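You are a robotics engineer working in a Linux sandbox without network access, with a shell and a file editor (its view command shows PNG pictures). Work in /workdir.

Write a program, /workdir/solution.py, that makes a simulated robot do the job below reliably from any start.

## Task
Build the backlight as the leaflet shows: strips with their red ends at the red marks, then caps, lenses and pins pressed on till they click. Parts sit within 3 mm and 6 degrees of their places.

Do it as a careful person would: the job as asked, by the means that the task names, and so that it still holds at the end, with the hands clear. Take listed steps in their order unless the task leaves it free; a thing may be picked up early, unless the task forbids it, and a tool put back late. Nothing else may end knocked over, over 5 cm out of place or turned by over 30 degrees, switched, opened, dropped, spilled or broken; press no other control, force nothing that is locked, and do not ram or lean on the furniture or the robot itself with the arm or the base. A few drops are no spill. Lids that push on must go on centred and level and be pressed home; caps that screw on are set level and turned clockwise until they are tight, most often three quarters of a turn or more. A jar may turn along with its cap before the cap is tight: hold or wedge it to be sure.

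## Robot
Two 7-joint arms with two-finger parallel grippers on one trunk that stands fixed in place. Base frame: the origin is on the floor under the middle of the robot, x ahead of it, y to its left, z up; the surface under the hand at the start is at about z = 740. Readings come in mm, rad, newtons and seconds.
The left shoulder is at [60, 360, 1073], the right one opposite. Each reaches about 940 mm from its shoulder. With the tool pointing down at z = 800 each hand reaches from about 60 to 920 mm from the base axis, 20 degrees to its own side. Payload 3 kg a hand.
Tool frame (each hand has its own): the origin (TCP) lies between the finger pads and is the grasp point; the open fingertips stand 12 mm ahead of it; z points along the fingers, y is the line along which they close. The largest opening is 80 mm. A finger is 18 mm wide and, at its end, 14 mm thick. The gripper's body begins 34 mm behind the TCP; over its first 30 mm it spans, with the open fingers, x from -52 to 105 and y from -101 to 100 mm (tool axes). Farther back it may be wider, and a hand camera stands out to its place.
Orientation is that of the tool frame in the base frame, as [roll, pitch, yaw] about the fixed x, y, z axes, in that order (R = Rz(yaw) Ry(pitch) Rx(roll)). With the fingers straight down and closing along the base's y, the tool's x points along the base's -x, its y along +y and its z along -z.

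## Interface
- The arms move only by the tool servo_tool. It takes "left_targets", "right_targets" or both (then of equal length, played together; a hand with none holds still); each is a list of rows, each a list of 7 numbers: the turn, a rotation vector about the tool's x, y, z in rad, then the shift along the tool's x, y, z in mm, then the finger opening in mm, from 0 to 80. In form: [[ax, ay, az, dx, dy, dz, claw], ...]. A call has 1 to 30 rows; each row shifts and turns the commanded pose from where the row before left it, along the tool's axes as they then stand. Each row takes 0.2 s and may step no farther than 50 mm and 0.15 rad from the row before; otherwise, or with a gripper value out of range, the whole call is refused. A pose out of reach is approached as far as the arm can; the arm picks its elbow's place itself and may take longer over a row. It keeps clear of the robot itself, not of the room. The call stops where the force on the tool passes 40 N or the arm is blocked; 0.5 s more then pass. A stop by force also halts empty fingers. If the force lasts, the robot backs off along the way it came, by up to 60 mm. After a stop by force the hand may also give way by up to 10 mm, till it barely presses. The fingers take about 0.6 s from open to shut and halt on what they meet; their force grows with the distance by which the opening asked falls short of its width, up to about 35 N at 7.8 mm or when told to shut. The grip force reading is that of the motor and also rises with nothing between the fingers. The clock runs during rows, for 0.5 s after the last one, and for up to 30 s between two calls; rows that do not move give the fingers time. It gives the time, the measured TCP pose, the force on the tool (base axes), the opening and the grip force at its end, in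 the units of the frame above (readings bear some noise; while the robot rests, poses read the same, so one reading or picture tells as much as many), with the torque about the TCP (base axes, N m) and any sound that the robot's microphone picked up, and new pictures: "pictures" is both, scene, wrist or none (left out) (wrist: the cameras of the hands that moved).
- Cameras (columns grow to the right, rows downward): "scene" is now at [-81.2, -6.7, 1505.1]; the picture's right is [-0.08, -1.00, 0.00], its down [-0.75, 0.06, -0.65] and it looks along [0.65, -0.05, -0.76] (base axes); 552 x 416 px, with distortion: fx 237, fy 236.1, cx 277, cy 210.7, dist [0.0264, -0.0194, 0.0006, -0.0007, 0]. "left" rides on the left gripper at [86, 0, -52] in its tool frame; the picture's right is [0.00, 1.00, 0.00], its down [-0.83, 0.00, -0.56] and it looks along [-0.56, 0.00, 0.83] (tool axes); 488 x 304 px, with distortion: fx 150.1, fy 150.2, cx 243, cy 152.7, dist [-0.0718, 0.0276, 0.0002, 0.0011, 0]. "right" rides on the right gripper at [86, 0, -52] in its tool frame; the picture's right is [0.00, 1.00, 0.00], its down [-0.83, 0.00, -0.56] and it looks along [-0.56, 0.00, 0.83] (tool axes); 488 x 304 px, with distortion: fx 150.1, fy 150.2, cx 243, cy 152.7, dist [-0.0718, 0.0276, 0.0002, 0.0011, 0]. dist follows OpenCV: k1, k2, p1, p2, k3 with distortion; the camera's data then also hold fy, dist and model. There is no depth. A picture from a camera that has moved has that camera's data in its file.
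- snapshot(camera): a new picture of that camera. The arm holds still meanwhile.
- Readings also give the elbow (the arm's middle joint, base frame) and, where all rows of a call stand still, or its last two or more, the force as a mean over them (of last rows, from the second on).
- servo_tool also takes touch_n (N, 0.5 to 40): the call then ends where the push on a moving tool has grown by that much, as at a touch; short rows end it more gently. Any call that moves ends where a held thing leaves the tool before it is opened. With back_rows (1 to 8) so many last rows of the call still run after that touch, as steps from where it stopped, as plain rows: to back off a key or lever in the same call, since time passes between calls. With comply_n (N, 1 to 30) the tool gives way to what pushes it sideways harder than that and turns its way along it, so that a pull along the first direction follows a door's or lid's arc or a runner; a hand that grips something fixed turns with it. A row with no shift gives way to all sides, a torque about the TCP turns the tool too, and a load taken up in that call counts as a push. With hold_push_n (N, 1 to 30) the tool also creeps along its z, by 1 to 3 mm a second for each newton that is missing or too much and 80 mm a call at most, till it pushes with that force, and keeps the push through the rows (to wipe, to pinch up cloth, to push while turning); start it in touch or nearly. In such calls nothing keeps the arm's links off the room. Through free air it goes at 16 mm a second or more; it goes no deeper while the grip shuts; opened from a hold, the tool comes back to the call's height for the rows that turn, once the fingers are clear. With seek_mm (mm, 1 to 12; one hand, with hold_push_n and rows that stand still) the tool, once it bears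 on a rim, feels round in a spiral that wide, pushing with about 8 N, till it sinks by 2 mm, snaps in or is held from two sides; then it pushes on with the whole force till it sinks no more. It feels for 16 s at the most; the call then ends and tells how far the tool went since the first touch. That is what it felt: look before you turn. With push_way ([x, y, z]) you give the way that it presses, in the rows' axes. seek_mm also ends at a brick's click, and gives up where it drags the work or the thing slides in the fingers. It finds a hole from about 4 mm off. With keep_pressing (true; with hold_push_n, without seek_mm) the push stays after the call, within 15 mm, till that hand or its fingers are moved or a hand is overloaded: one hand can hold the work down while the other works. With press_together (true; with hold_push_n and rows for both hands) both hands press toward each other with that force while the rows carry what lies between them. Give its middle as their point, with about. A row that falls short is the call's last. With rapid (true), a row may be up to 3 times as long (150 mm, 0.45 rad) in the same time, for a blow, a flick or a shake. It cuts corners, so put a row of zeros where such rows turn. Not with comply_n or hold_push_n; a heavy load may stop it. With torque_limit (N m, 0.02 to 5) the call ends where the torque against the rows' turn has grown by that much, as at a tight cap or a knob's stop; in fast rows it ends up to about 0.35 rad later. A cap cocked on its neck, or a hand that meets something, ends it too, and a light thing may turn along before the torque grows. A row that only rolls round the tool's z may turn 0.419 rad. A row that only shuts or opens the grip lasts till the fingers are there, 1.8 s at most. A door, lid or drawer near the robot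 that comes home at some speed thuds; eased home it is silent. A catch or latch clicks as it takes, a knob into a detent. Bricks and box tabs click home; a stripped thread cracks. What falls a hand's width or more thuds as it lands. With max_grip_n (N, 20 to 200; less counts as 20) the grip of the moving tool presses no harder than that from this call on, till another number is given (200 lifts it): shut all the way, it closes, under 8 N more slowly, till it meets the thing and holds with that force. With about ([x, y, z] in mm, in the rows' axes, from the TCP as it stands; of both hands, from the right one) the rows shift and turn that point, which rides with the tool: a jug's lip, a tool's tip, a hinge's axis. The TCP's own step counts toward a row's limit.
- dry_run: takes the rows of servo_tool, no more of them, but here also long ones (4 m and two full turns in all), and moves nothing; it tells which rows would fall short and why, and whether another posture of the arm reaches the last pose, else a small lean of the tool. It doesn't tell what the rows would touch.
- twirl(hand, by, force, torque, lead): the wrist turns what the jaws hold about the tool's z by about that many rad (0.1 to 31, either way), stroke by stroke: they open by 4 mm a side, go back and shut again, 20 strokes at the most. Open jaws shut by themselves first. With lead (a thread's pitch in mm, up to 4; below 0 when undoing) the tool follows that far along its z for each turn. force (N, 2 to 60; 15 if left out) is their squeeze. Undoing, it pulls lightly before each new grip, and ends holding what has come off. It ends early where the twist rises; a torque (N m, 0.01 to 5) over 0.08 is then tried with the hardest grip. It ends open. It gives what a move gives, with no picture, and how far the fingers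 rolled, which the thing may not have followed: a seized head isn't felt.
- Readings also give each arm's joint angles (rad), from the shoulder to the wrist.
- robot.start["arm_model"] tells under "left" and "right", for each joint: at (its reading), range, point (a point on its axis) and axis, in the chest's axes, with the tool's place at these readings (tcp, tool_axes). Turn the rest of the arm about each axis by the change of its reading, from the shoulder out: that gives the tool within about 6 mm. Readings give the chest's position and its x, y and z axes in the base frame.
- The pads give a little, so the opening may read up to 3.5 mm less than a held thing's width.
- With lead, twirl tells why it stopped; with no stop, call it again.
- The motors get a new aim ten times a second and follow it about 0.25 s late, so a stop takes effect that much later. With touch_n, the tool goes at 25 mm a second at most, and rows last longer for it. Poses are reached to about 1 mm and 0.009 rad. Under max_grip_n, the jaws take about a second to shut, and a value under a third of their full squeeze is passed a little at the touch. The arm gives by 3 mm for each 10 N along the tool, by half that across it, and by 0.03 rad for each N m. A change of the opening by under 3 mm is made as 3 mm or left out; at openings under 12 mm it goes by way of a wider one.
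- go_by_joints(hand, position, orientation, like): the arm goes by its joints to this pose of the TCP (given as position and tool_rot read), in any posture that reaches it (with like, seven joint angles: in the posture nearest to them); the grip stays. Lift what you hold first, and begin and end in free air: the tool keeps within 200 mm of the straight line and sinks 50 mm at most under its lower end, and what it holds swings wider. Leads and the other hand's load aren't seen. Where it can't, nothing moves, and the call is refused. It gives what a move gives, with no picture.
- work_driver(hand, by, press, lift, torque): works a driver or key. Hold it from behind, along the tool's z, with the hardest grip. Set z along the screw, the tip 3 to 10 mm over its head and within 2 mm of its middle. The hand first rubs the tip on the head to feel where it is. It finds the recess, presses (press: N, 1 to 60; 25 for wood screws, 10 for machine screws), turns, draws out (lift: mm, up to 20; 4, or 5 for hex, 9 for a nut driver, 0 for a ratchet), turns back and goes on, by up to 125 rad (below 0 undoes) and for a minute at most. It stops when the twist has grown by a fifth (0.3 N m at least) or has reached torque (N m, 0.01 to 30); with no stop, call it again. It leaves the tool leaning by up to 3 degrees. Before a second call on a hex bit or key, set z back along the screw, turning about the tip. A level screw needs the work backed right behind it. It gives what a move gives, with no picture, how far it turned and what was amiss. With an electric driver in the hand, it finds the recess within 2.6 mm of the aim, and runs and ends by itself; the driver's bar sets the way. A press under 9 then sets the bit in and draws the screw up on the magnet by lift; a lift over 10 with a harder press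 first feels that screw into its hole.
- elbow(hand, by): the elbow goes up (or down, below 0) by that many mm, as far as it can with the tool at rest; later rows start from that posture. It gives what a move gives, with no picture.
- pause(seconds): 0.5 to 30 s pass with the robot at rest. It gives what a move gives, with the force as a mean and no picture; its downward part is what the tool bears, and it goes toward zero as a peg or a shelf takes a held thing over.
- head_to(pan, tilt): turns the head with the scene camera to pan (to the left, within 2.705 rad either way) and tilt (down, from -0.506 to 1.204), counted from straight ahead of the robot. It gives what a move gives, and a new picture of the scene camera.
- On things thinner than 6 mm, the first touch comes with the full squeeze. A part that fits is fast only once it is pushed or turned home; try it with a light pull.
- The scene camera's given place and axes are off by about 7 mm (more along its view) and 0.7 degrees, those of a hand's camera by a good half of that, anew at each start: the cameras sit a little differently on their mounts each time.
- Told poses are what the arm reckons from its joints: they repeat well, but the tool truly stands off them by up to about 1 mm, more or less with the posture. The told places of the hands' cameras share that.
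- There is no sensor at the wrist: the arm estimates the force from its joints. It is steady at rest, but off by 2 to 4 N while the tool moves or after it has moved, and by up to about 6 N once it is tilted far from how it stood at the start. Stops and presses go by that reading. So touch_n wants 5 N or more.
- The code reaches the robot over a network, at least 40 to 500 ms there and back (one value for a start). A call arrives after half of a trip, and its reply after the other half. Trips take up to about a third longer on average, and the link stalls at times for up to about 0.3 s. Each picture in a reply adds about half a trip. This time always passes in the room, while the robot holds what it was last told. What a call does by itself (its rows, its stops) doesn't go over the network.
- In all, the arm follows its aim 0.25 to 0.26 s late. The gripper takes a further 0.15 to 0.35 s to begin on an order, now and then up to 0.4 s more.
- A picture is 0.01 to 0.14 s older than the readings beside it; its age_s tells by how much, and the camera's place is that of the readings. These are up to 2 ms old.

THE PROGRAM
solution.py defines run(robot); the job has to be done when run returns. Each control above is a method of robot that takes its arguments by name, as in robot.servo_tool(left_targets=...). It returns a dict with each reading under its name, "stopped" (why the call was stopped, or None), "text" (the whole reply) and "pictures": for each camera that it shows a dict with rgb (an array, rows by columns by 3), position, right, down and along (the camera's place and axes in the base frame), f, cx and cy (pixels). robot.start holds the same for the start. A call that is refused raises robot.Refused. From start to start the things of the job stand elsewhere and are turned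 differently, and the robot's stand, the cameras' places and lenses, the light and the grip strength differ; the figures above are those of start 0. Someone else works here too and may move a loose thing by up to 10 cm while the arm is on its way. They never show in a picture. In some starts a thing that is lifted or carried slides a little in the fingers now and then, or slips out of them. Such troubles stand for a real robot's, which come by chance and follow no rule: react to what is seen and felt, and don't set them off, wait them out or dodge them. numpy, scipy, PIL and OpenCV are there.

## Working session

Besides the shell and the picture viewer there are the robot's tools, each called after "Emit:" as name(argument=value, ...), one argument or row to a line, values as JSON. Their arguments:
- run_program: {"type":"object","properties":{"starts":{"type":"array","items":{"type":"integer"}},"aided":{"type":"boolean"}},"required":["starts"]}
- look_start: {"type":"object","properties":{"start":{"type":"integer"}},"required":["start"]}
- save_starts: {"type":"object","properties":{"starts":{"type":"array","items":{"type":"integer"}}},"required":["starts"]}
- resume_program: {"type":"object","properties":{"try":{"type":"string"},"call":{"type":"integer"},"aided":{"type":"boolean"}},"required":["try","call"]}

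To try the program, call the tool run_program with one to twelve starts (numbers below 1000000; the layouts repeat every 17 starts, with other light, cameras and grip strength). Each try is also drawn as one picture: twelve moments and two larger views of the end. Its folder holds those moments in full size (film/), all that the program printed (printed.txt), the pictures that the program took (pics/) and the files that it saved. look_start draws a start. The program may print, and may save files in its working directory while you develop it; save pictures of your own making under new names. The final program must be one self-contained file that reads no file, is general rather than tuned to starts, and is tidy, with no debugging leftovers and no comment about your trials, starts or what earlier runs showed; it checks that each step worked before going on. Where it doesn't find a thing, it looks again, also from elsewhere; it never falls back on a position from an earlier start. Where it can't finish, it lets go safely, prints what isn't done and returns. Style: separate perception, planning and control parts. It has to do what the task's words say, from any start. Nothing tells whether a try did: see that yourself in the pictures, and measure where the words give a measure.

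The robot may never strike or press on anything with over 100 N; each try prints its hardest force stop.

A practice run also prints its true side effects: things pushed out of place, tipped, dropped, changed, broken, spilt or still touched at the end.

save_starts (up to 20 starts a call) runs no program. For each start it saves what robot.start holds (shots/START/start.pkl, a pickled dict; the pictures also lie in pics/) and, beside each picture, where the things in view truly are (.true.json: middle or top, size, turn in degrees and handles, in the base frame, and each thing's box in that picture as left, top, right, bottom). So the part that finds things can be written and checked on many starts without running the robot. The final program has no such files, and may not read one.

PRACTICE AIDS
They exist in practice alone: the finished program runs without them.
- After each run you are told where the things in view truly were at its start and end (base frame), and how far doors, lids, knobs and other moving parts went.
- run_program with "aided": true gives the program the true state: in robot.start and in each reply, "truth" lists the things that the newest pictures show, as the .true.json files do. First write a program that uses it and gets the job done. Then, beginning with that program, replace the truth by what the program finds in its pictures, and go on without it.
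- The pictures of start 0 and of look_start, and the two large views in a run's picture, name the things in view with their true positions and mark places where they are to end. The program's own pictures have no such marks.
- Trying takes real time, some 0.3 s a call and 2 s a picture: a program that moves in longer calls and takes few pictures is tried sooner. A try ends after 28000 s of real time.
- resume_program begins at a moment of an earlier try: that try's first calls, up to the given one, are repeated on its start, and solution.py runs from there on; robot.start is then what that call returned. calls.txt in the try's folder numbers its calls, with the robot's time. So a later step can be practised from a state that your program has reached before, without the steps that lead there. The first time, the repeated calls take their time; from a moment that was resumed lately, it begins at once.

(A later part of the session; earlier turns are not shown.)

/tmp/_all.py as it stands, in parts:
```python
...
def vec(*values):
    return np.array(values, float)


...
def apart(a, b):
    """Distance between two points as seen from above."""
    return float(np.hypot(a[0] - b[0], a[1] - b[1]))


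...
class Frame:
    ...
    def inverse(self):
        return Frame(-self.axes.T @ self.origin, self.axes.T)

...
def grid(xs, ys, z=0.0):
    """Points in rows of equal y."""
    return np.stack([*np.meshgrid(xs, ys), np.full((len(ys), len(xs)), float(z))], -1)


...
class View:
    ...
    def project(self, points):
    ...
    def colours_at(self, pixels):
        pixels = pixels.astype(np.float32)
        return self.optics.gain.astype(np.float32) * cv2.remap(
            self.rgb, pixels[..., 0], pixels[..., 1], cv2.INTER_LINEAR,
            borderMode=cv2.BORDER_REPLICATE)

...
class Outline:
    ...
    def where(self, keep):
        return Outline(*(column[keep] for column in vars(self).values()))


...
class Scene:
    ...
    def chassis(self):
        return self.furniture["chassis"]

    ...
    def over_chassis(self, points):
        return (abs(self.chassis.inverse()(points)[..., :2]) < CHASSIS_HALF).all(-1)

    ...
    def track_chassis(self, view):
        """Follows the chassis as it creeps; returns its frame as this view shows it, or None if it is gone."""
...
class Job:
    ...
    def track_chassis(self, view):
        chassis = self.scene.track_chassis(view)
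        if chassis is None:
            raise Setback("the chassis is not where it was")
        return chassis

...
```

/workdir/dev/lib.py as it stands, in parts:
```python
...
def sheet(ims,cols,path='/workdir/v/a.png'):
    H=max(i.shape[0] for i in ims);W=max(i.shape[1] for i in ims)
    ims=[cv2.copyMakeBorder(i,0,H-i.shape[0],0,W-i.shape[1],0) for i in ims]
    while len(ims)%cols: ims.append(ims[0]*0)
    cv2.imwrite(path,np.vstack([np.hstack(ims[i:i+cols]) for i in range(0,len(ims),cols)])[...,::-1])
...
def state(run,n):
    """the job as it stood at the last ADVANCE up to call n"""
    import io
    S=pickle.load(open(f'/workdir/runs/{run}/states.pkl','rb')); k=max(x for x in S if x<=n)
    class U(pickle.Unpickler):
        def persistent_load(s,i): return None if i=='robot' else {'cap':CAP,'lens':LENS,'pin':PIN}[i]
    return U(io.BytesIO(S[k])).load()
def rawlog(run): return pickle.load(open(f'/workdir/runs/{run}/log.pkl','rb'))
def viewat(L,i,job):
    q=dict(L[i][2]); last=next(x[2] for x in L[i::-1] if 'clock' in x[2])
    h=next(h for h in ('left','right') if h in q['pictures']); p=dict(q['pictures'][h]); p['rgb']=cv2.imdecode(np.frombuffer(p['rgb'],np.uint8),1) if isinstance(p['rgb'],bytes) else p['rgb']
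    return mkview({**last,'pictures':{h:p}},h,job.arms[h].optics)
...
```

View /workdir/v/a.png

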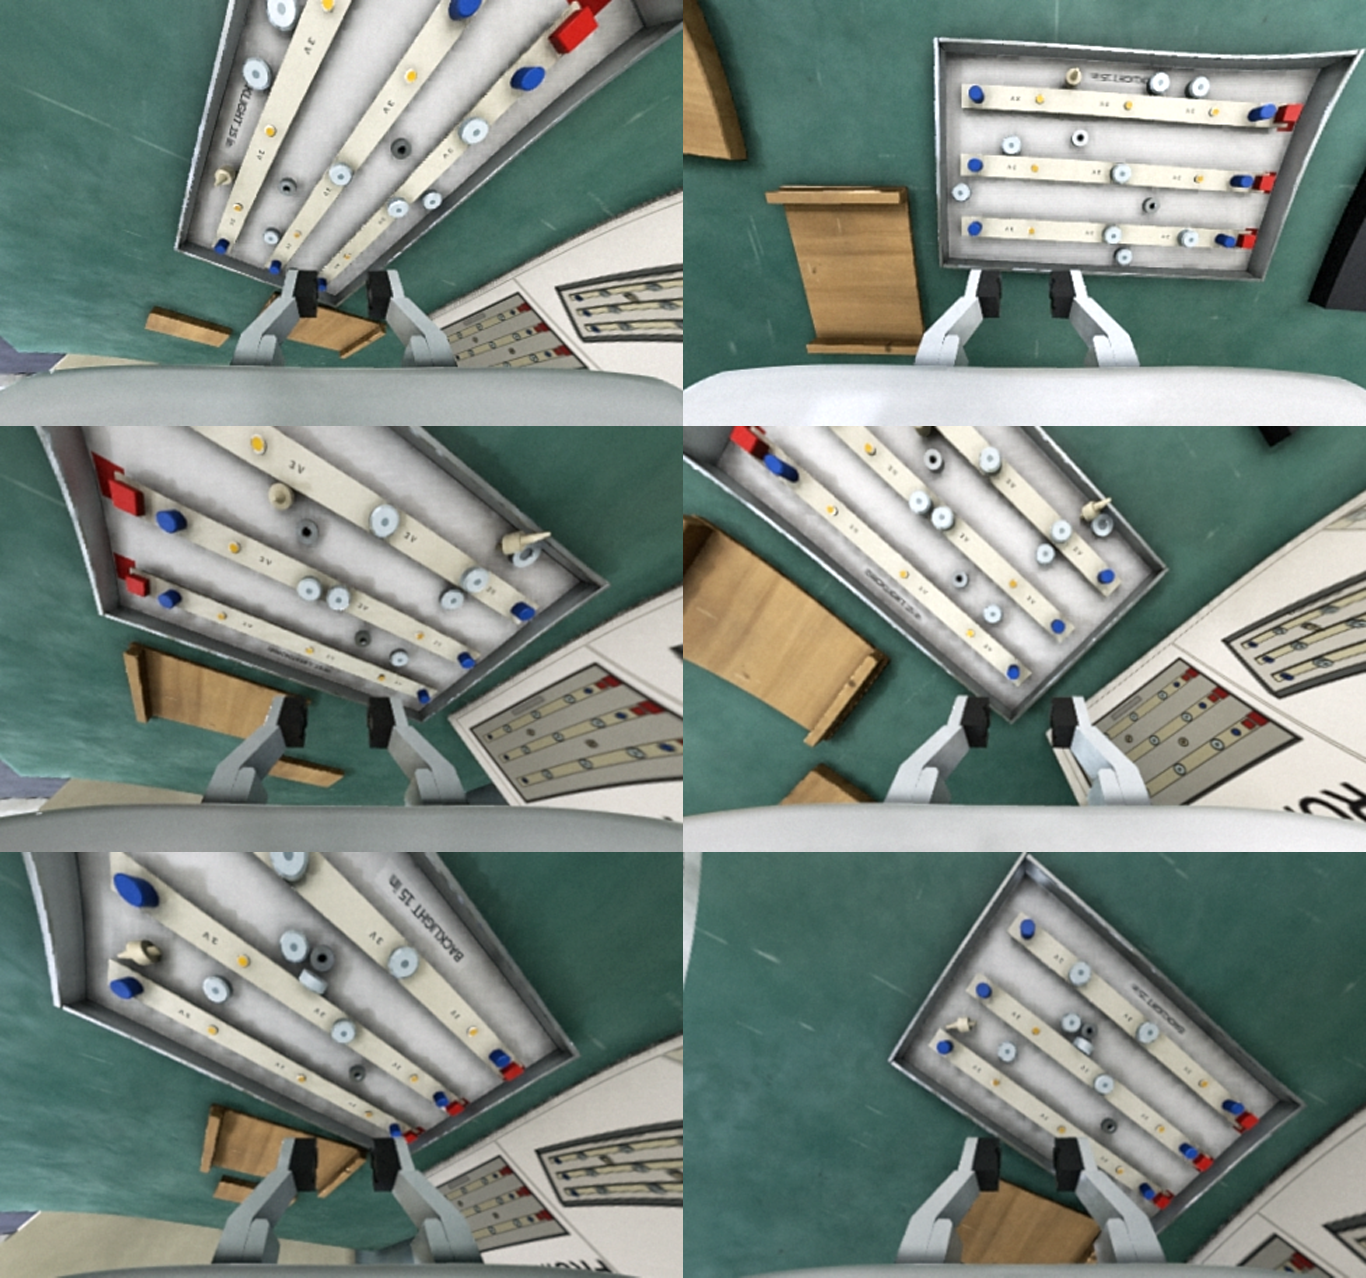

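```bash
cd /workdir; cat > dev/gal.py <<'E'
import sys; sys.path.insert(0,'/workdir/dev')
from lib import *
def galleries():
    for s,n in ((22,313),(26,262),(28,288)):
        run=f'013_start{s}'; L=rawlog(run); job=state(run,n)
        idx=[i for i in range(n-16,n+1) if L[i][2]['pictures']][-8:]
        T={}
        for i in range(idx[0],len(L)):
            for t in L[i][2].get('truth') or []:
                if t['name'].split()[-1] in('lens','pin') and job.scene.over_chassis(vec(*t['centre'])): T[tuple(t['centre'])]=t
        T=[t for t in T.values() if not any(x.filled and apart(job.scene.chassis(x.point),t['centre'])<3 for x in job.scene.seats)]
        yield s,job,[viewat(L,i,job) for i in idx],T
E
cat > /tmp/g2.py <<'E'
import sys; sys.path.insert(0,'/workdir/dev')
from gal import *
from scipy.ndimage import median_filter
ims=[]
for s,job,V,T in galleries():
    print(s,[(t['name'][-4:],job.scene.chassis.inverse()(t['centre']).round().astype(int).tolist(),t['tilt']) for t in T])
    for v in (V[0],):
        ch=job.scene.track_chassis(v)
        P=grid(np.arange(-185,186),np.arange(-115,116),11); pts=ch(P)
        c=v.colours_at(v.project(pts)); t=time.time()
        bx=median_filter(c,(1,61,1)); by=median_filter(c,(61,1,1)); b=np.where(abs(P[...,:1])>151,by,bx); D=c-b
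        ch_=cv2.GaussianBlur(D@vec(-1,0,1),(0,0),2)
        ims+= [c.clip(0,255).astype(np.uint8),(128+1.5*D).clip(0,255).astype(np.uint8),np.dstack([128-5*ch_,128+0*ch_,128+5*ch_]).clip(0,255).astype(np.uint8)]
sheet([cv2.resize(i,None,fx=1.3,fy=1.3,interpolation=cv2.INTER_CUBIC) for i in ims],3)
E
python3 /tmp/g2.py
```

```text
22 [('lens', [103, -20, 7], 0), ('lens', [151, 27, 7], 0), ('lens', [-28, -83, 7], 0), ('lens', [-20, 85, 7], 0), ('lens', [-65, -81, 7], 0)]
26 [('lens', [-158, 59, 10], 159), ('lens', [84, -33, 8], 0), ('lens', [103, 90, 8], 180), ('lens', [-22, -3, 17], 0), ('lens', [83, 39, 8], 0), (' pin', [88, 93, 15], 46)]
28 [('lens', [36, -15, 13], 83), ('lens', [88, 30, 8], 0), ('lens', [57, -25, 8], 0)]
```

View /workdir/v/a.png

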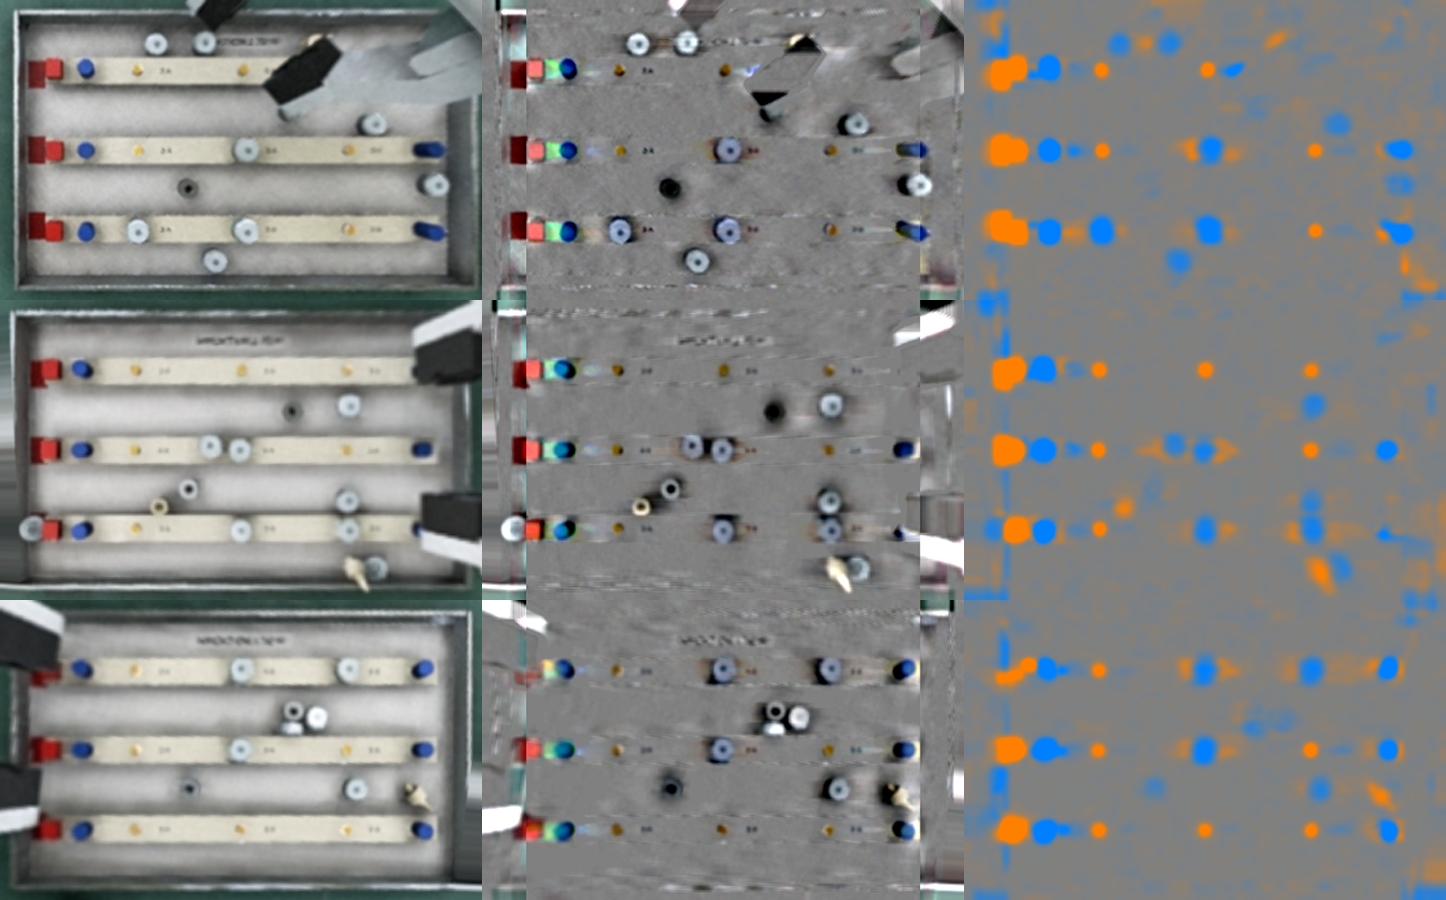

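```bash
cd /workdir && wc -l src/*.py dev/*.py && cat src/a_geometry.py src/b1_view.py
```

```text
   314 src/a_geometry.py
   275 src/b1_view.py
   249 src/b2_chassis.py
   147 src/b3_parts.py
   222 src/b4_scene.py
    62 src/c1_reach.py
    54 src/c2_relief.py
   337 src/c3_planner.py
   197 src/d_arm.py
   376 src/e_job.py
    52 dev/base0.py
    25 dev/c1.py
    27 dev/close.py
    24 dev/e1.py
    64 dev/e2.py
    20 dev/e3.py
     5 dev/ed.py
    12 dev/gal.py
    40 dev/harness.py
    35 dev/lay.py
    98 dev/lib.py
    10 dev/m1.py
    26 dev/m2.py
     8 dev/m3.py
    19 dev/m4.py
    14 dev/m5.py
    25 dev/m6.py
    17 dev/m7.py
    18 dev/mont.py
    16 dev/plans.py
     3 dev/q.py
    22 dev/seats.py
    15 dev/t1.py
    40 dev/t2.py
    32 dev/t3.py
    25 dev/t4.py
    12 dev/t5.py
    18 dev/t6.py
    84 dev/t7.py
     6 dev/t8.py
    12 dev/t9.py
    76 dev/vis0.py
    38 dev/x0.py
    57 dev/x1.py
    32 dev/x2.py
    47 dev/x3.py
    23 dev/xd.py
    98 dev/xj.py
    52 dev/xp.py
    38 dev/xq.py
  3518 total
"""Builds the backlight: three strips, six caps, nine lenses and two pins.

The file has five parts: geometry and the parts' drawings, perception,
planning, control, and the job itself.  Lengths are in mm, angles in rad.
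"""
import contextlib
import copy
import functools
import itertools
from dataclasses import dataclass, field, replace

import cv2
import numpy as np
from scipy.ndimage import gaussian_filter1d
from scipy.spatial.transform import Rotation

# =============================================================================
# Geometry
# =============================================================================

UP = np.array([0.0, 0.0, 1.0])
DEG = np.pi / 180


def vec(*values):
    return np.array(values, float)


def unit(vector):
    return vector / (np.linalg.norm(vector, axis=-1, keepdims=True) + 1e-12)


def wrap(angle):
    return (angle + np.pi) % (2 * np.pi) - np.pi


def heading(yaw):
    return vec(np.cos(yaw), np.sin(yaw), 0)


def bearing(vector):
    return float(np.arctan2(vector[1], vector[0]))


def apart(a, b):
    """Distance between two points as seen from above."""
    return float(np.hypot(a[0] - b[0], a[1] - b[1]))


def rotation(*vector):
    return cv2.Rodrigues(vec(*vector))[0]


class Frame:
    """A rigid placement; calling it maps local points to the outer frame."""

    def __init__(self, origin=(0, 0, 0), axes=np.eye(3)):
        self.origin = np.array(origin, float)
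        self.axes = np.array(axes, float)

    @classmethod
    def level(cls, origin, yaw):
        return cls(origin, rotation(0, 0, yaw))

    @classmethod
    def nudge(cls, values):
        """Three shifts followed by a rotation vector."""
        return cls(values[:3], rotation(*values[3:6]))

    def __call__(self, points):
        return np.asarray(points, float) @ self.axes.T + self.origin

    def __matmul__(self, other):
        return Frame(self(other.origin), self.axes @ other.axes)

    def inverse(self):
        return Frame(-self.axes.T @ self.origin, self.axes.T)

    @property
    def yaw(self):
        return bearing(self.axes[:, 0])

    @property
    def axis(self):
        return self.axes[:, 2]


@dataclass(frozen=True)
class Pose:
    """A tool pose with a level closing line.

    yaw is the way the hand camera faces and is not wrapped, so that it also
    tells how far the wrist is wound.  With lean above 0 the fingers point
    ahead and the camera sinks.
    """
    position: np.ndarray
    yaw: float
    lean: float = 0.0

    @property
    def frame(self):
        axes = rotation(0, 0, self.yaw) @ rotation(0, np.pi - self.lean, 0)
        return Frame(self.position, axes)

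    @classmethod
    def placing(cls, tool_point, target, yaw, lean=0.0):
        """The pose that brings a point of the tool to the target."""
        return cls(target - cls(np.zeros(3), yaw, lean).frame(tool_point), yaw, lean)

    @classmethod
    def near(cls, frame, yaw):
        """The pose nearest to a tool frame, wound about as far as yaw."""
        yaw += wrap(bearing(frame.axes[:, 1]) - np.pi / 2 - yaw)
        return cls(frame.origin, yaw, np.arctan2(frame.axis @ heading(yaw), -frame.axis[2]))

    def moved(self, shift):
        return replace(self, position=self.position + shift)

    def raised(self, height):
        return self.moved(height * UP)

    def steps_to(self, goal, longest, widest):
        """Even steps along the straight way to the goal."""
        shift, turn, tip = goal.position - self.position, goal.yaw - self.yaw, goal.lean - self.lean
        count = int(np.ceil(max(np.linalg.norm(shift) / longest, np.hypot(turn, tip) / widest, 1)))
        return [Pose(self.position + share * shift, self.yaw + share * turn, self.lean + share * tip)
                for share in np.arange(1, count + 1) / count]


def ring(radius, height, count=32):
    angles = np.arange(count) * 2 * np.pi / count
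    return np.stack([radius * np.cos(angles), radius * np.sin(angles), np.full(count, float(height))], -1)


def grid(xs, ys, z=0.0):
    """Points in rows of equal y."""
    return np.stack([*np.meshgrid(xs, ys), np.full((len(ys), len(xs)), float(z))], -1)


def block(xs, ys, top, bottom=0.0):
    """The corners of a box."""
    return np.array(list(itertools.product(xs, ys, (bottom, top))), float)


def slab(half, top, bottom=0.0):
    return block((-half[0], half[0]), (-half[1], half[1]), top, bottom)


# =============================================================================
# Drawings of the things
# =============================================================================

NOMINAL_TABLE = 740.0

# The chassis: origin under its middle, x away from the red marks.
CHASSIS_HALF = (171.8, 103.7)
WALL_HEIGHT = 19.3
WALL_THICKNESS = 3.0
FLOOR_HEIGHT = 5.5
RIB_ROWS = (-60.0, 0.0, 60.0)
RIB_HALF_WIDTH = 6.5
RIB_HEIGHT = 10.3
STUD_HEIGHT = 21.0
MARK_SPAN = (-165.2, -152.0)
MARK_HALF_WIDTH = 10.75
SOCKETS = ((-40.0, 30.0), (40.0, -30.0))
SOCKET_RADIUS = 7.75
SOCKET_BORE = 2.7
SOCKET_HEIGHT = 11.0
LAID_STRIP_HEIGHT = 13.0

# A strip: origin in the middle of its upper face, x away from the red end.
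STRIP_HALF = (150.0, 10.0)
STRIP_THICKNESS = 2.0
STRIP_HOLES = (-118.0, 135.0)
HOLE_RADIUS = 2.3
DIODES = (-80.0, 0.0, 80.0)
DIODE_RADIUS = 2.5
DIODE_HEIGHT = 3.0
PLUG_SPAN = (-148.0, -136.0)
PLUG_HALF_WIDTH = 7.0
PLUG_HEIGHT = 6.7
PLUG = vec(sum(PLUG_SPAN) / 2, 0, PLUG_HEIGHT)

# What the parts are supplied on: origin under the middle, x along the longer side.
TRAY_HEIGHT = 12.0
HOLDER_HALF = (90.0, 62.5)
HOLDER_HOLES = ((-69.0, -25.0, TRAY_HEIGHT), (-69.0, 25.0, TRAY_HEIGHT))
HOLDER_BORE = 3.0
BOARD_HALF = (65.0, 35.0)
RACK_HALF = (100.0, 67.5)
RACK_PLATE = 5.0
RACK_HEIGHT = 18.0
RACK_BAR = (84.0, 96.0)

# The leaflet: origin in the middle of its lower edge, x toward its back.
LEAFLET_HALF_WIDTH = 210.0
LEAFLET_HEIGHT = 265.0
LEAFLET_RAKE = 110.0
LEAFLET_DEPTH = 195.0

# Each thing as convex pieces.
CHASSIS_PIECES = (
    [slab(CHASSIS_HALF, FLOOR_HEIGHT)]
    + [block((x * CHASSIS_HALF[0], x * (CHASSIS_HALF[0] - WALL_THICKNESS)), (-CHASSIS_HALF[1], CHASSIS_HALF[1]),
             WALL_HEIGHT + 1) for x in (-1, 1)]
    + [block((-CHASSIS_HALF[0], CHASSIS_HALF[0]), (y * CHASSIS_HALF[1], y * (CHASSIS_HALF[1] - WALL_THICKNESS)),
             WALL_HEIGHT + 1) for y in (-1, 1)]
    + [slab((STRIP_HALF[0], RIB_HALF_WIDTH), LAID_STRIP_HEIGHT - STRIP_THICKNESS) + (0, y, 0) for y in RIB_ROWS]
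    + [ring(HOLE_RADIUS, STUD_HEIGHT, 8) + (x, y, 0) for x in STRIP_HOLES for y in RIB_ROWS]
    + [ring(SOCKET_RADIUS, SOCKET_HEIGHT, 12) + (x, y, 0) for x, y in SOCKETS])
STRIP_PIECES = (
    [block((x, x + 30), (-STRIP_HALF[1], STRIP_HALF[1]), 0, -STRIP_THICKNESS)
     for x in np.arange(-STRIP_HALF[0], STRIP_HALF[0], 30)]
    + [block(PLUG_SPAN, (-PLUG_HALF_WIDTH, PLUG_HALF_WIDTH), PLUG_HEIGHT)]
    + [ring(DIODE_RADIUS + 1, DIODE_HEIGHT, 8) + (x, 0, 0) for x in DIODES])
PIECES = {
    "chassis": CHASSIS_PIECES,
    "holder": [slab(HOLDER_HALF, TRAY_HEIGHT)],
    "board": [slab(BOARD_HALF, TRAY_HEIGHT)],
    "rack": [slab(RACK_HALF, RACK_PLATE)] + [block(x * vec(*RACK_BAR), (-RACK_HALF[1], RACK_HALF[1]), RACK_HEIGHT)
                                             for x in (-1, 1)],
    "leaflet": [block((share * LEAFLET_RAKE - 4, LEAFLET_DEPTH), (-LEAFLET_HALF_WIDTH - 4, LEAFLET_HALF_WIDTH + 4),
                      (share + 0.05) * LEAFLET_HEIGHT) for share in np.arange(0, 1, 0.05)],
}


@dataclass(frozen=True)
class Kind:
    """A small part, round about its z, with the origin in the middle of its drum.

    profile runs from the middle of the underside round to the middle of the
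    top; each corner has its radius, its height and how light the face before it is.
    A part less than entry above its seat has found the way in.
    """
    name: str
    radius: float
    half_height: float
    profile: tuple
    colour: tuple
    brightness: tuple
    side_light: float
    entry: float

    @property
    def pieces(self):
        corners = [ring(radius, height, 12) for radius, height, _ in self.profile]
        return [np.vstack(pair) for pair in zip(corners, corners[1:])]


CAP = Kind("cap", 6.0, 5.5,
           ((0, 2.5, 0), (2.6, 2.5, 0.1), (2.6, -5.5, 0.25), (6, -5.5, 1), (6, 4.7, 1), (5.3, 5.5, 1), (0, 5.5, 1)),
           (0.24, 0.45, 1.0), (80, 230), 0.42, 3.0)
LENS = Kind("lens", 9.0, 4.1,
            ((0, -1, 0), (4.3, -1, 0.62), (4.3, -4.1, 0.9), (8.9, -4.1, 1), (8.9, 2.5, 1), (7.7, 4.1, 1),
             (2.3, 4.1, 1), (0, 4.1, 0.7)),
            (0.94, 0.99, 1.0), (130, 270), 0.34, 2.2)
PIN = Kind("pin", 6.5, 4.0,
           ((0, -10.5, 0), (1.5, -10.5, 1), (2.5, -9.3, 1), (2.5, -4, 0.85), (6.5, -4, 1), (6.5, 4, 1), (3.5, 4, 1),
            (1, 16.7, 1), (0, 16.7, 1)),
           (1.0, 0.99, 0.88), (130, 270), 0.5, 5.4)
PEG_TIP = vec(0, 0, -10.5)


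@dataclass(eq=False)
class Part:
    """A part whose axis has fallen from upright by tilt, toward yaw."""
    kind: Kind
    centre: np.ndarray
    yaw: float = 0.0
    tilt: float = 0.0

    @classmethod
    def at(cls, kind, frame):
        return cls(kind, frame.origin, bearing(frame.axis), float(np.arccos(np.clip(frame.axis[2], -1, 1))))

    @property
    def frame(self):
        return Frame(self.centre, rotation(0, 0, self.yaw) @ rotation(0, self.tilt, 0))

    @property
    def upright(self):
        return self.tilt < 12 * DEG

    @property
    def inverted(self):
        return self.tilt > 168 * DEG

    @property
    def clearance(self):
        """How far the centre lies above the lowest edge of the drum."""
        return self.kind.radius * np.sin(self.tilt) + self.kind.half_height * abs(np.cos(self.tilt))


# The gripper, in the tool frame.
CAMERA = vec(86, 0, -52)
CAMERA_TILT = 34 * DEG
CAMERA_PROFILE = ((32, -62), (68, -62), (88, -49), (105, -63), (105, -90))
FINGER_TIP = 12.0
FINGER_HALF_WIDTH = 9.0
FINGER_THICKNESS = 14.0


def finger_boxes(opening):
    """Lower and upper corners of the boxes that hold both fingers."""
    gap = opening / 2
    one = [((-FINGER_HALF_WIDTH, gap, -7), (FINGER_HALF_WIDTH, gap + FINGER_THICKNESS, FINGER_TIP)),
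           ((-10, gap + 3, -16), (10, gap + 20, -4)),
           ((-11, gap + 5, -40), (11, gap + 27, -14))]
    other = [((a[0], -b[1], a[2]), (b[0], -a[1], b[2])) for a, b in one]
    return np.array(one + other, float)


PALM_BOX = np.array([(-32, -102, -100), (32, 102, -35)], float)


# =============================================================================
# Perception: pictures and outline fitting
# =============================================================================

# Colour mixes in which the inside of an outline is brighter than its outside.
BRIGHT = vec(1, 1, 1) / 3
DARK = -BRIGHT
PALE = vec(1, 0, 0)
RED = vec(1, -0.5, -0.5)
BLUE = vec(-0.5, -0.5, 1)
YELLOW = vec(0.5, 0.5, -1)
NOT_GREEN = vec(2, -1.8, 0)
# Stands for an outline whose inside may differ from its outside in any way.
ANY = np.zeros(3)

TABLE_COLOUR = vec(70, 105, 97)


def colour_test(reds, blues, greens=(0, 999)):
    """A test for colours whose red and blue, as shares of green, and whose green lie in those ranges."""
    def test(rgb):
        red, green, blue = np.moveaxis(rgb + 2, -1, 0)
        return ((reds[0] * green < red) & (red < reds[1] * green) & (blues[0] * green < blue)
                & (blue < blues[1] * green) & (greens[0] < green) & (green < greens[1]))
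    return test


is_table = colour_test((0.5, 0.79), (0.8, 1.06), (35, 170))
is_neutral = colour_test((0.82, 1.12), (0.8, 1.15), (62, 999))
is_pale = colour_test((0.82, 1.12), (0.78, 1.15), (125, 999))
is_black = colour_test((0.8, 1.3), (0.9, 1.4), (0, 66))
is_wood = colour_test((1.08, 1.7), (0.35, 0.86))
is_blue = colour_test((0, 1.0), (1.35, 99), (20, 999))
is_red = colour_test((1.9, 99), (0.6, 2.0), (15, 999))
is_yellow = colour_test((1.02, 1.6), (0, 0.7), (70, 999))


@dataclass
class Optics:
    """What has been learnt about one camera: its mount error and colour cast."""
    mount: Frame = field(default_factory=Frame)
    gain: np.ndarray = field(default_factory=lambda: np.ones(3))
    calibrated: bool = False

    @property
    def doubt(self):
        """How far off the gripper may seem to be."""
        return 1.0 if self.calibrated else 5.0


class View:
    """One picture of a hand camera, with the tool's pose and the points of its load at that moment."""

    def __init__(self, picture, optics, tool, opening, load=()):
        self.rgb = np.asarray(picture["rgb"], np.float32)
        self.optics, self.tool = optics, tool
        self.gripper_boxes = [*finger_boxes(opening), PALM_BOX]
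        self.load_boxes = [(load.min(0), load.max(0))] if len(load) else []
        left, _, right = np.linalg.svd(
            np.array([picture["right"], picture["down"], picture["along"]], float).T)
        self.told = Frame(picture["position"], left @ right)
        self.focal = vec(picture["f"], picture.get("fy", picture["f"]))
        self.centre = vec(picture["cx"], picture["cy"])
        self.distortion = np.asarray(picture.get("dist", np.zeros(5)), float)

    @property
    def camera(self):
        return self.told @ self.optics.mount

    @property
    def of_load(self):
        """The same view for looking at the load instead of past it."""
        view = copy.copy(self)
        view.load_boxes = []
        return view

    def project(self, points):
        local = self.camera.inverse()(points)
        depth = np.maximum(local[..., 2], 1.0)
        x, y = local[..., 0] / depth, local[..., 1] / depth
        k1, k2, p1, p2, k3 = self.distortion
        r2 = x * x + y * y
        bulge = 1 + r2 * (k1 + r2 * (k2 + r2 * k3))
        bent = np.stack([x * bulge + 2 * p1 * x * y + p2 * (r2 + 2 * x * x),
                         y * bulge + p1 * (r2 + 2 * y * y) + 2 * p2 * x * y], -1)
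        return np.clip(bent * self.focal + self.centre, -1e4, 1e4)

    def sees(self, points, border=3):
        """Which points lie in the picture and are not behind the gripper or its load."""
        pixels = self.project(points)
        size = vec(*self.rgb.shape[1::-1])
        seen = ((pixels > border) & (pixels < size - 1 - border)).all(-1)
        to_tool = self.tool.inverse()
        eye = to_tool(self.camera.origin)
        step = 1 / (to_tool(np.asarray(points, float)[seen]) - eye + 1e-9)
        free = np.ones(len(step), bool)
        for low, high in self.gripper_boxes + self.load_boxes:
            a = (low - self.optics.doubt - eye) * step
            b = (high + self.optics.doubt - eye) * step
            enter, leave = np.minimum(a, b).max(-1), np.maximum(a, b).min(-1)
            free &= (enter > leave) | (enter > 1) | (leave < 0)
        seen[seen] = free
        return seen

    @property
    def rays(self):
        """The direction of every pixel."""
        height, width, _ = self.rgb.shape
        flat = (grid(range(width), range(height))[..., :2] - self.centre) / self.focal
        flat = cv2.undistortPoints(flat.reshape(-1, 1, 2), np.eye(3), self.distortion).reshape(height, width, 2)
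        return unit(np.dstack([flat, np.ones((height, width))]) @ self.camera.axes.T)

    def at_height(self, rays, height):
        eye = self.camera.origin
        return eye + rays * (height - eye[2]) / np.minimum(rays[..., 2:], -0.01)

    def blobs(self, test, rays, allowed=True):
        """The mean ray and the number of pixels of each region that passes a colour test."""
        mask = test(self.rgb * self.optics.gain) & allowed & (rays[..., 2] < -0.45)
        count, labels = cv2.connectedComponents(mask.astype(np.uint8))
        sums = np.stack([np.bincount(labels[mask], rays[mask][:, k], count) for k in range(3)], -1)
        return list(zip(unit(sums), np.bincount(labels[mask], minlength=count)))[1:]

    def colours_at(self, pixels):
        pixels = pixels.astype(np.float32)
        return self.optics.gain.astype(np.float32) * cv2.remap(
            self.rgb, pixels[..., 0], pixels[..., 1], cv2.INTER_LINEAR,
            borderMode=cv2.BORDER_REPLICATE)

    def colours(self, points):
        """The colours of those points that can be seen."""
        points = np.asarray(points, float).reshape(-1, 3)
        points = points[self.sees(points)]
        return self.colours_at(self.project(points)[None])[0] if len(points) else np.zeros((0, 3))

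    def find_edges(self, points, outline, axes, reach):
        """Searches across an outline for the steepest fall in its colour mix.

        Returns which points are visible, at which an edge was found, the
        outward normals in the picture and the edge's offsets along them.
        """
        pixels = self.project(points)
        along = unit(self.project(points + 0.1 * outline.tangents @ axes.T) - pixels)
        normals = np.stack([-along[:, 1], along[:, 0]], -1)
        steps = np.arange(-reach - 2, reach + 2.01, 0.25)
        colours = self.colours_at(pixels[:, None] + steps[:, None] * normals[:, None])
        falls = -4 * gaussian_filter1d(colours, 2.2, axis=1, order=1)
        fall = np.where(outline.mixes.any(1)[:, None], np.einsum("nsc,nc->ns", falls, outline.mixes),
                        np.hypot(falls @ BRIGHT * 0.7, falls @ YELLOW * 1.5))
        inner = fall[:, 8:-8]
        peaks = (inner >= fall[:, 7:-9]) & (inner >= fall[:, 9:-7])
        favour = 1 - 0.4 * (steps[8:-8] / reach) ** 2
        best = np.where(peaks, inner * favour, -1).argmax(1)
        index = np.arange(len(points))
        before, peak, after = (fall[index, best + k] for k in (7, 8, 9))
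        offsets = steps[best + 8] + 0.125 * (before - after) / np.minimum(before - 2 * peak + after, -1e-6)
        visible = self.sees(points)
        return visible, visible & peaks[index, best] & (peak > 4.0), normals, offsets


@dataclass
class Outline:
    """Points on a thing's edges, running anticlockwise round the brighter side."""
    points: np.ndarray
    tangents: np.ndarray
    mixes: np.ndarray

    @classmethod
    def of(cls, points, tangents, mix):
        return cls(points, unit(tangents), np.tile(mix, (len(points), 1)))

    @classmethod
    def join(cls, outlines):
        return cls(*(np.concatenate(column) for column in zip(*(vars(o).values() for o in outlines))))

    @classmethod
    def line(cls, start, end, mix, spacing=3.0, trim=0.0):
        start, end = vec(*start), vec(*end)
        length = np.linalg.norm(end - start)
        shares = np.linspace(trim, length - trim, max(2, round((length - 2 * trim) / spacing) + 1)) / length
        return cls.of(start + shares[:, None] * (end - start), np.tile(end - start, (len(shares), 1)), mix)

    @classmethod
    def rectangle(cls, xs, ys, z, mix, spacing=3.0, trim=2.0):
        corners = [(xs[0], ys[0], z), (xs[1], ys[0], z), (xs[1], ys[1], z), (xs[0], ys[1], z)]
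        return cls.join([cls.line(a, b, mix, spacing, trim)
                         for a, b in zip(corners, corners[1:] + corners[:1])])

    @classmethod
    def circle(cls, centre, radius, mix, count=16):
        spokes = ring(1.0, 0.0, count)
        return cls.of(vec(*centre) + radius * spokes, np.cross(UP, spokes), mix)

    @classmethod
    def silhouette(cls, pieces, eye, mix, spacing=1.5):
        """The outer contour of a union of convex point sets, as seen from eye."""
        ahead = unit(np.concatenate(pieces).mean(0) - eye)
        right = unit(np.cross(ahead, vec(0.36, 0.48, 0.8) if abs(ahead[2]) < 0.4 else vec(1, 0, 0)))
        basis = np.stack([right, np.cross(right, ahead)], -1)

        def flat(points):
            return (100 * (points - eye) @ basis / ((points - eye) @ ahead)[:, None]).astype(np.float32)

        hulls = [piece[cv2.convexHull(flat(piece), returnPoints=False)[:, 0]] for piece in pieces]
        outlines = []
        for hull in hulls:
            loop = np.vstack([hull, hull[:1]])
            run = np.concatenate([[0], np.linalg.norm(np.diff(flat(loop), axis=0), axis=1).cumsum()])
            at = np.arange(0.01, run[-1], spacing)
            side = np.searchsorted(run, at) - 1
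            sides = loop[side + 1] - loop[side]
            points = loop[side] + sides * ((at - run[side]) / (run[side + 1] - run[side]))[:, None]
            keep = np.ones(len(points), bool)
            for other in hulls:
                if other is not hull:
                    polygon = flat(other)
                    keep &= [cv2.pointPolygonTest(polygon, p.tolist(), True) < -0.7 for p in flat(points)]
            outlines.append(cls.of(points[keep], sides[keep], mix))
        return cls.join(outlines)

    def where(self, keep):
        return Outline(*(column[keep] for column in vars(self).values()))


@dataclass
class Fit:
    values: np.ndarray
    support: float
    count: int


def fit_outline(views, outline_from, place, spread, reaches, start=None):
    """Moves a model until its outline lies on the edges in all the views.

    outline_from(eye) gives the outline for an eye in the model's frame, and
    place(values, view) the model's frame.  spread is how far each value is
    expected to lie from zero, reaches the search widths in pixels.  The
    result's support is the share of the visible outline that lies on an edge.
    """
    spread = np.asarray(spread, float)
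    values = np.zeros(len(spread)) if start is None else np.array(start, float)
    hits = shown = 0
    for reach in reaches:
        slopes, misses, mixes, shown = [], [], [], 0
        for view in views:
            frame = place(values, view)
            outline = outline_from(frame.inverse()(view.camera.origin))
            if not len(outline.points):
                continue
            visible, found, normals, offsets = view.find_edges(frame(outline.points), outline, frame.axes, reach)
            points = outline.points[found]
            base = view.project(frame(points))
            moved = [view.project(place(values + 0.01 * step, view)(points)) for step in np.diag(spread)]
            slopes.append(100 * np.einsum("knc,nc->nk", np.array(moved) - base, normals[found]))
            misses.append(offsets[found])
            mixes.append(outline.mixes[found])
            shown += visible.sum()
        if sum(map(len, misses)) < 6:
            return Fit(values, 0.0, 0)
        misses = np.concatenate(misses)
        # Blur makes bright things look a little larger; allow for it in each colour mix.
        groups = np.unique(np.concatenate(mixes), axis=0, return_inverse=True)[1].ravel()
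        slopes = np.hstack([np.concatenate(slopes), 0.25 * np.eye(groups.max() + 1)[groups]])
        pull = np.zeros(slopes.shape[1])
        pull[:len(spread)] = values / spread
        step = np.zeros(slopes.shape[1])
        for scale in np.geomspace(reach, max(0.35, reach / 6), 5):
            weights = 1 / (1 + ((misses - slopes @ step) / scale) ** 2) / 0.5 ** 2
            weighted = slopes.T * weights
            step = np.linalg.solve(weighted @ slopes + np.eye(len(step)), weighted @ misses - pull)
        values = values + step[:len(spread)] * spread
        hits = int((abs(misses - slopes @ step) < 0.7).sum())
    return Fit(values, hits / max(shown, 1), hits)
```

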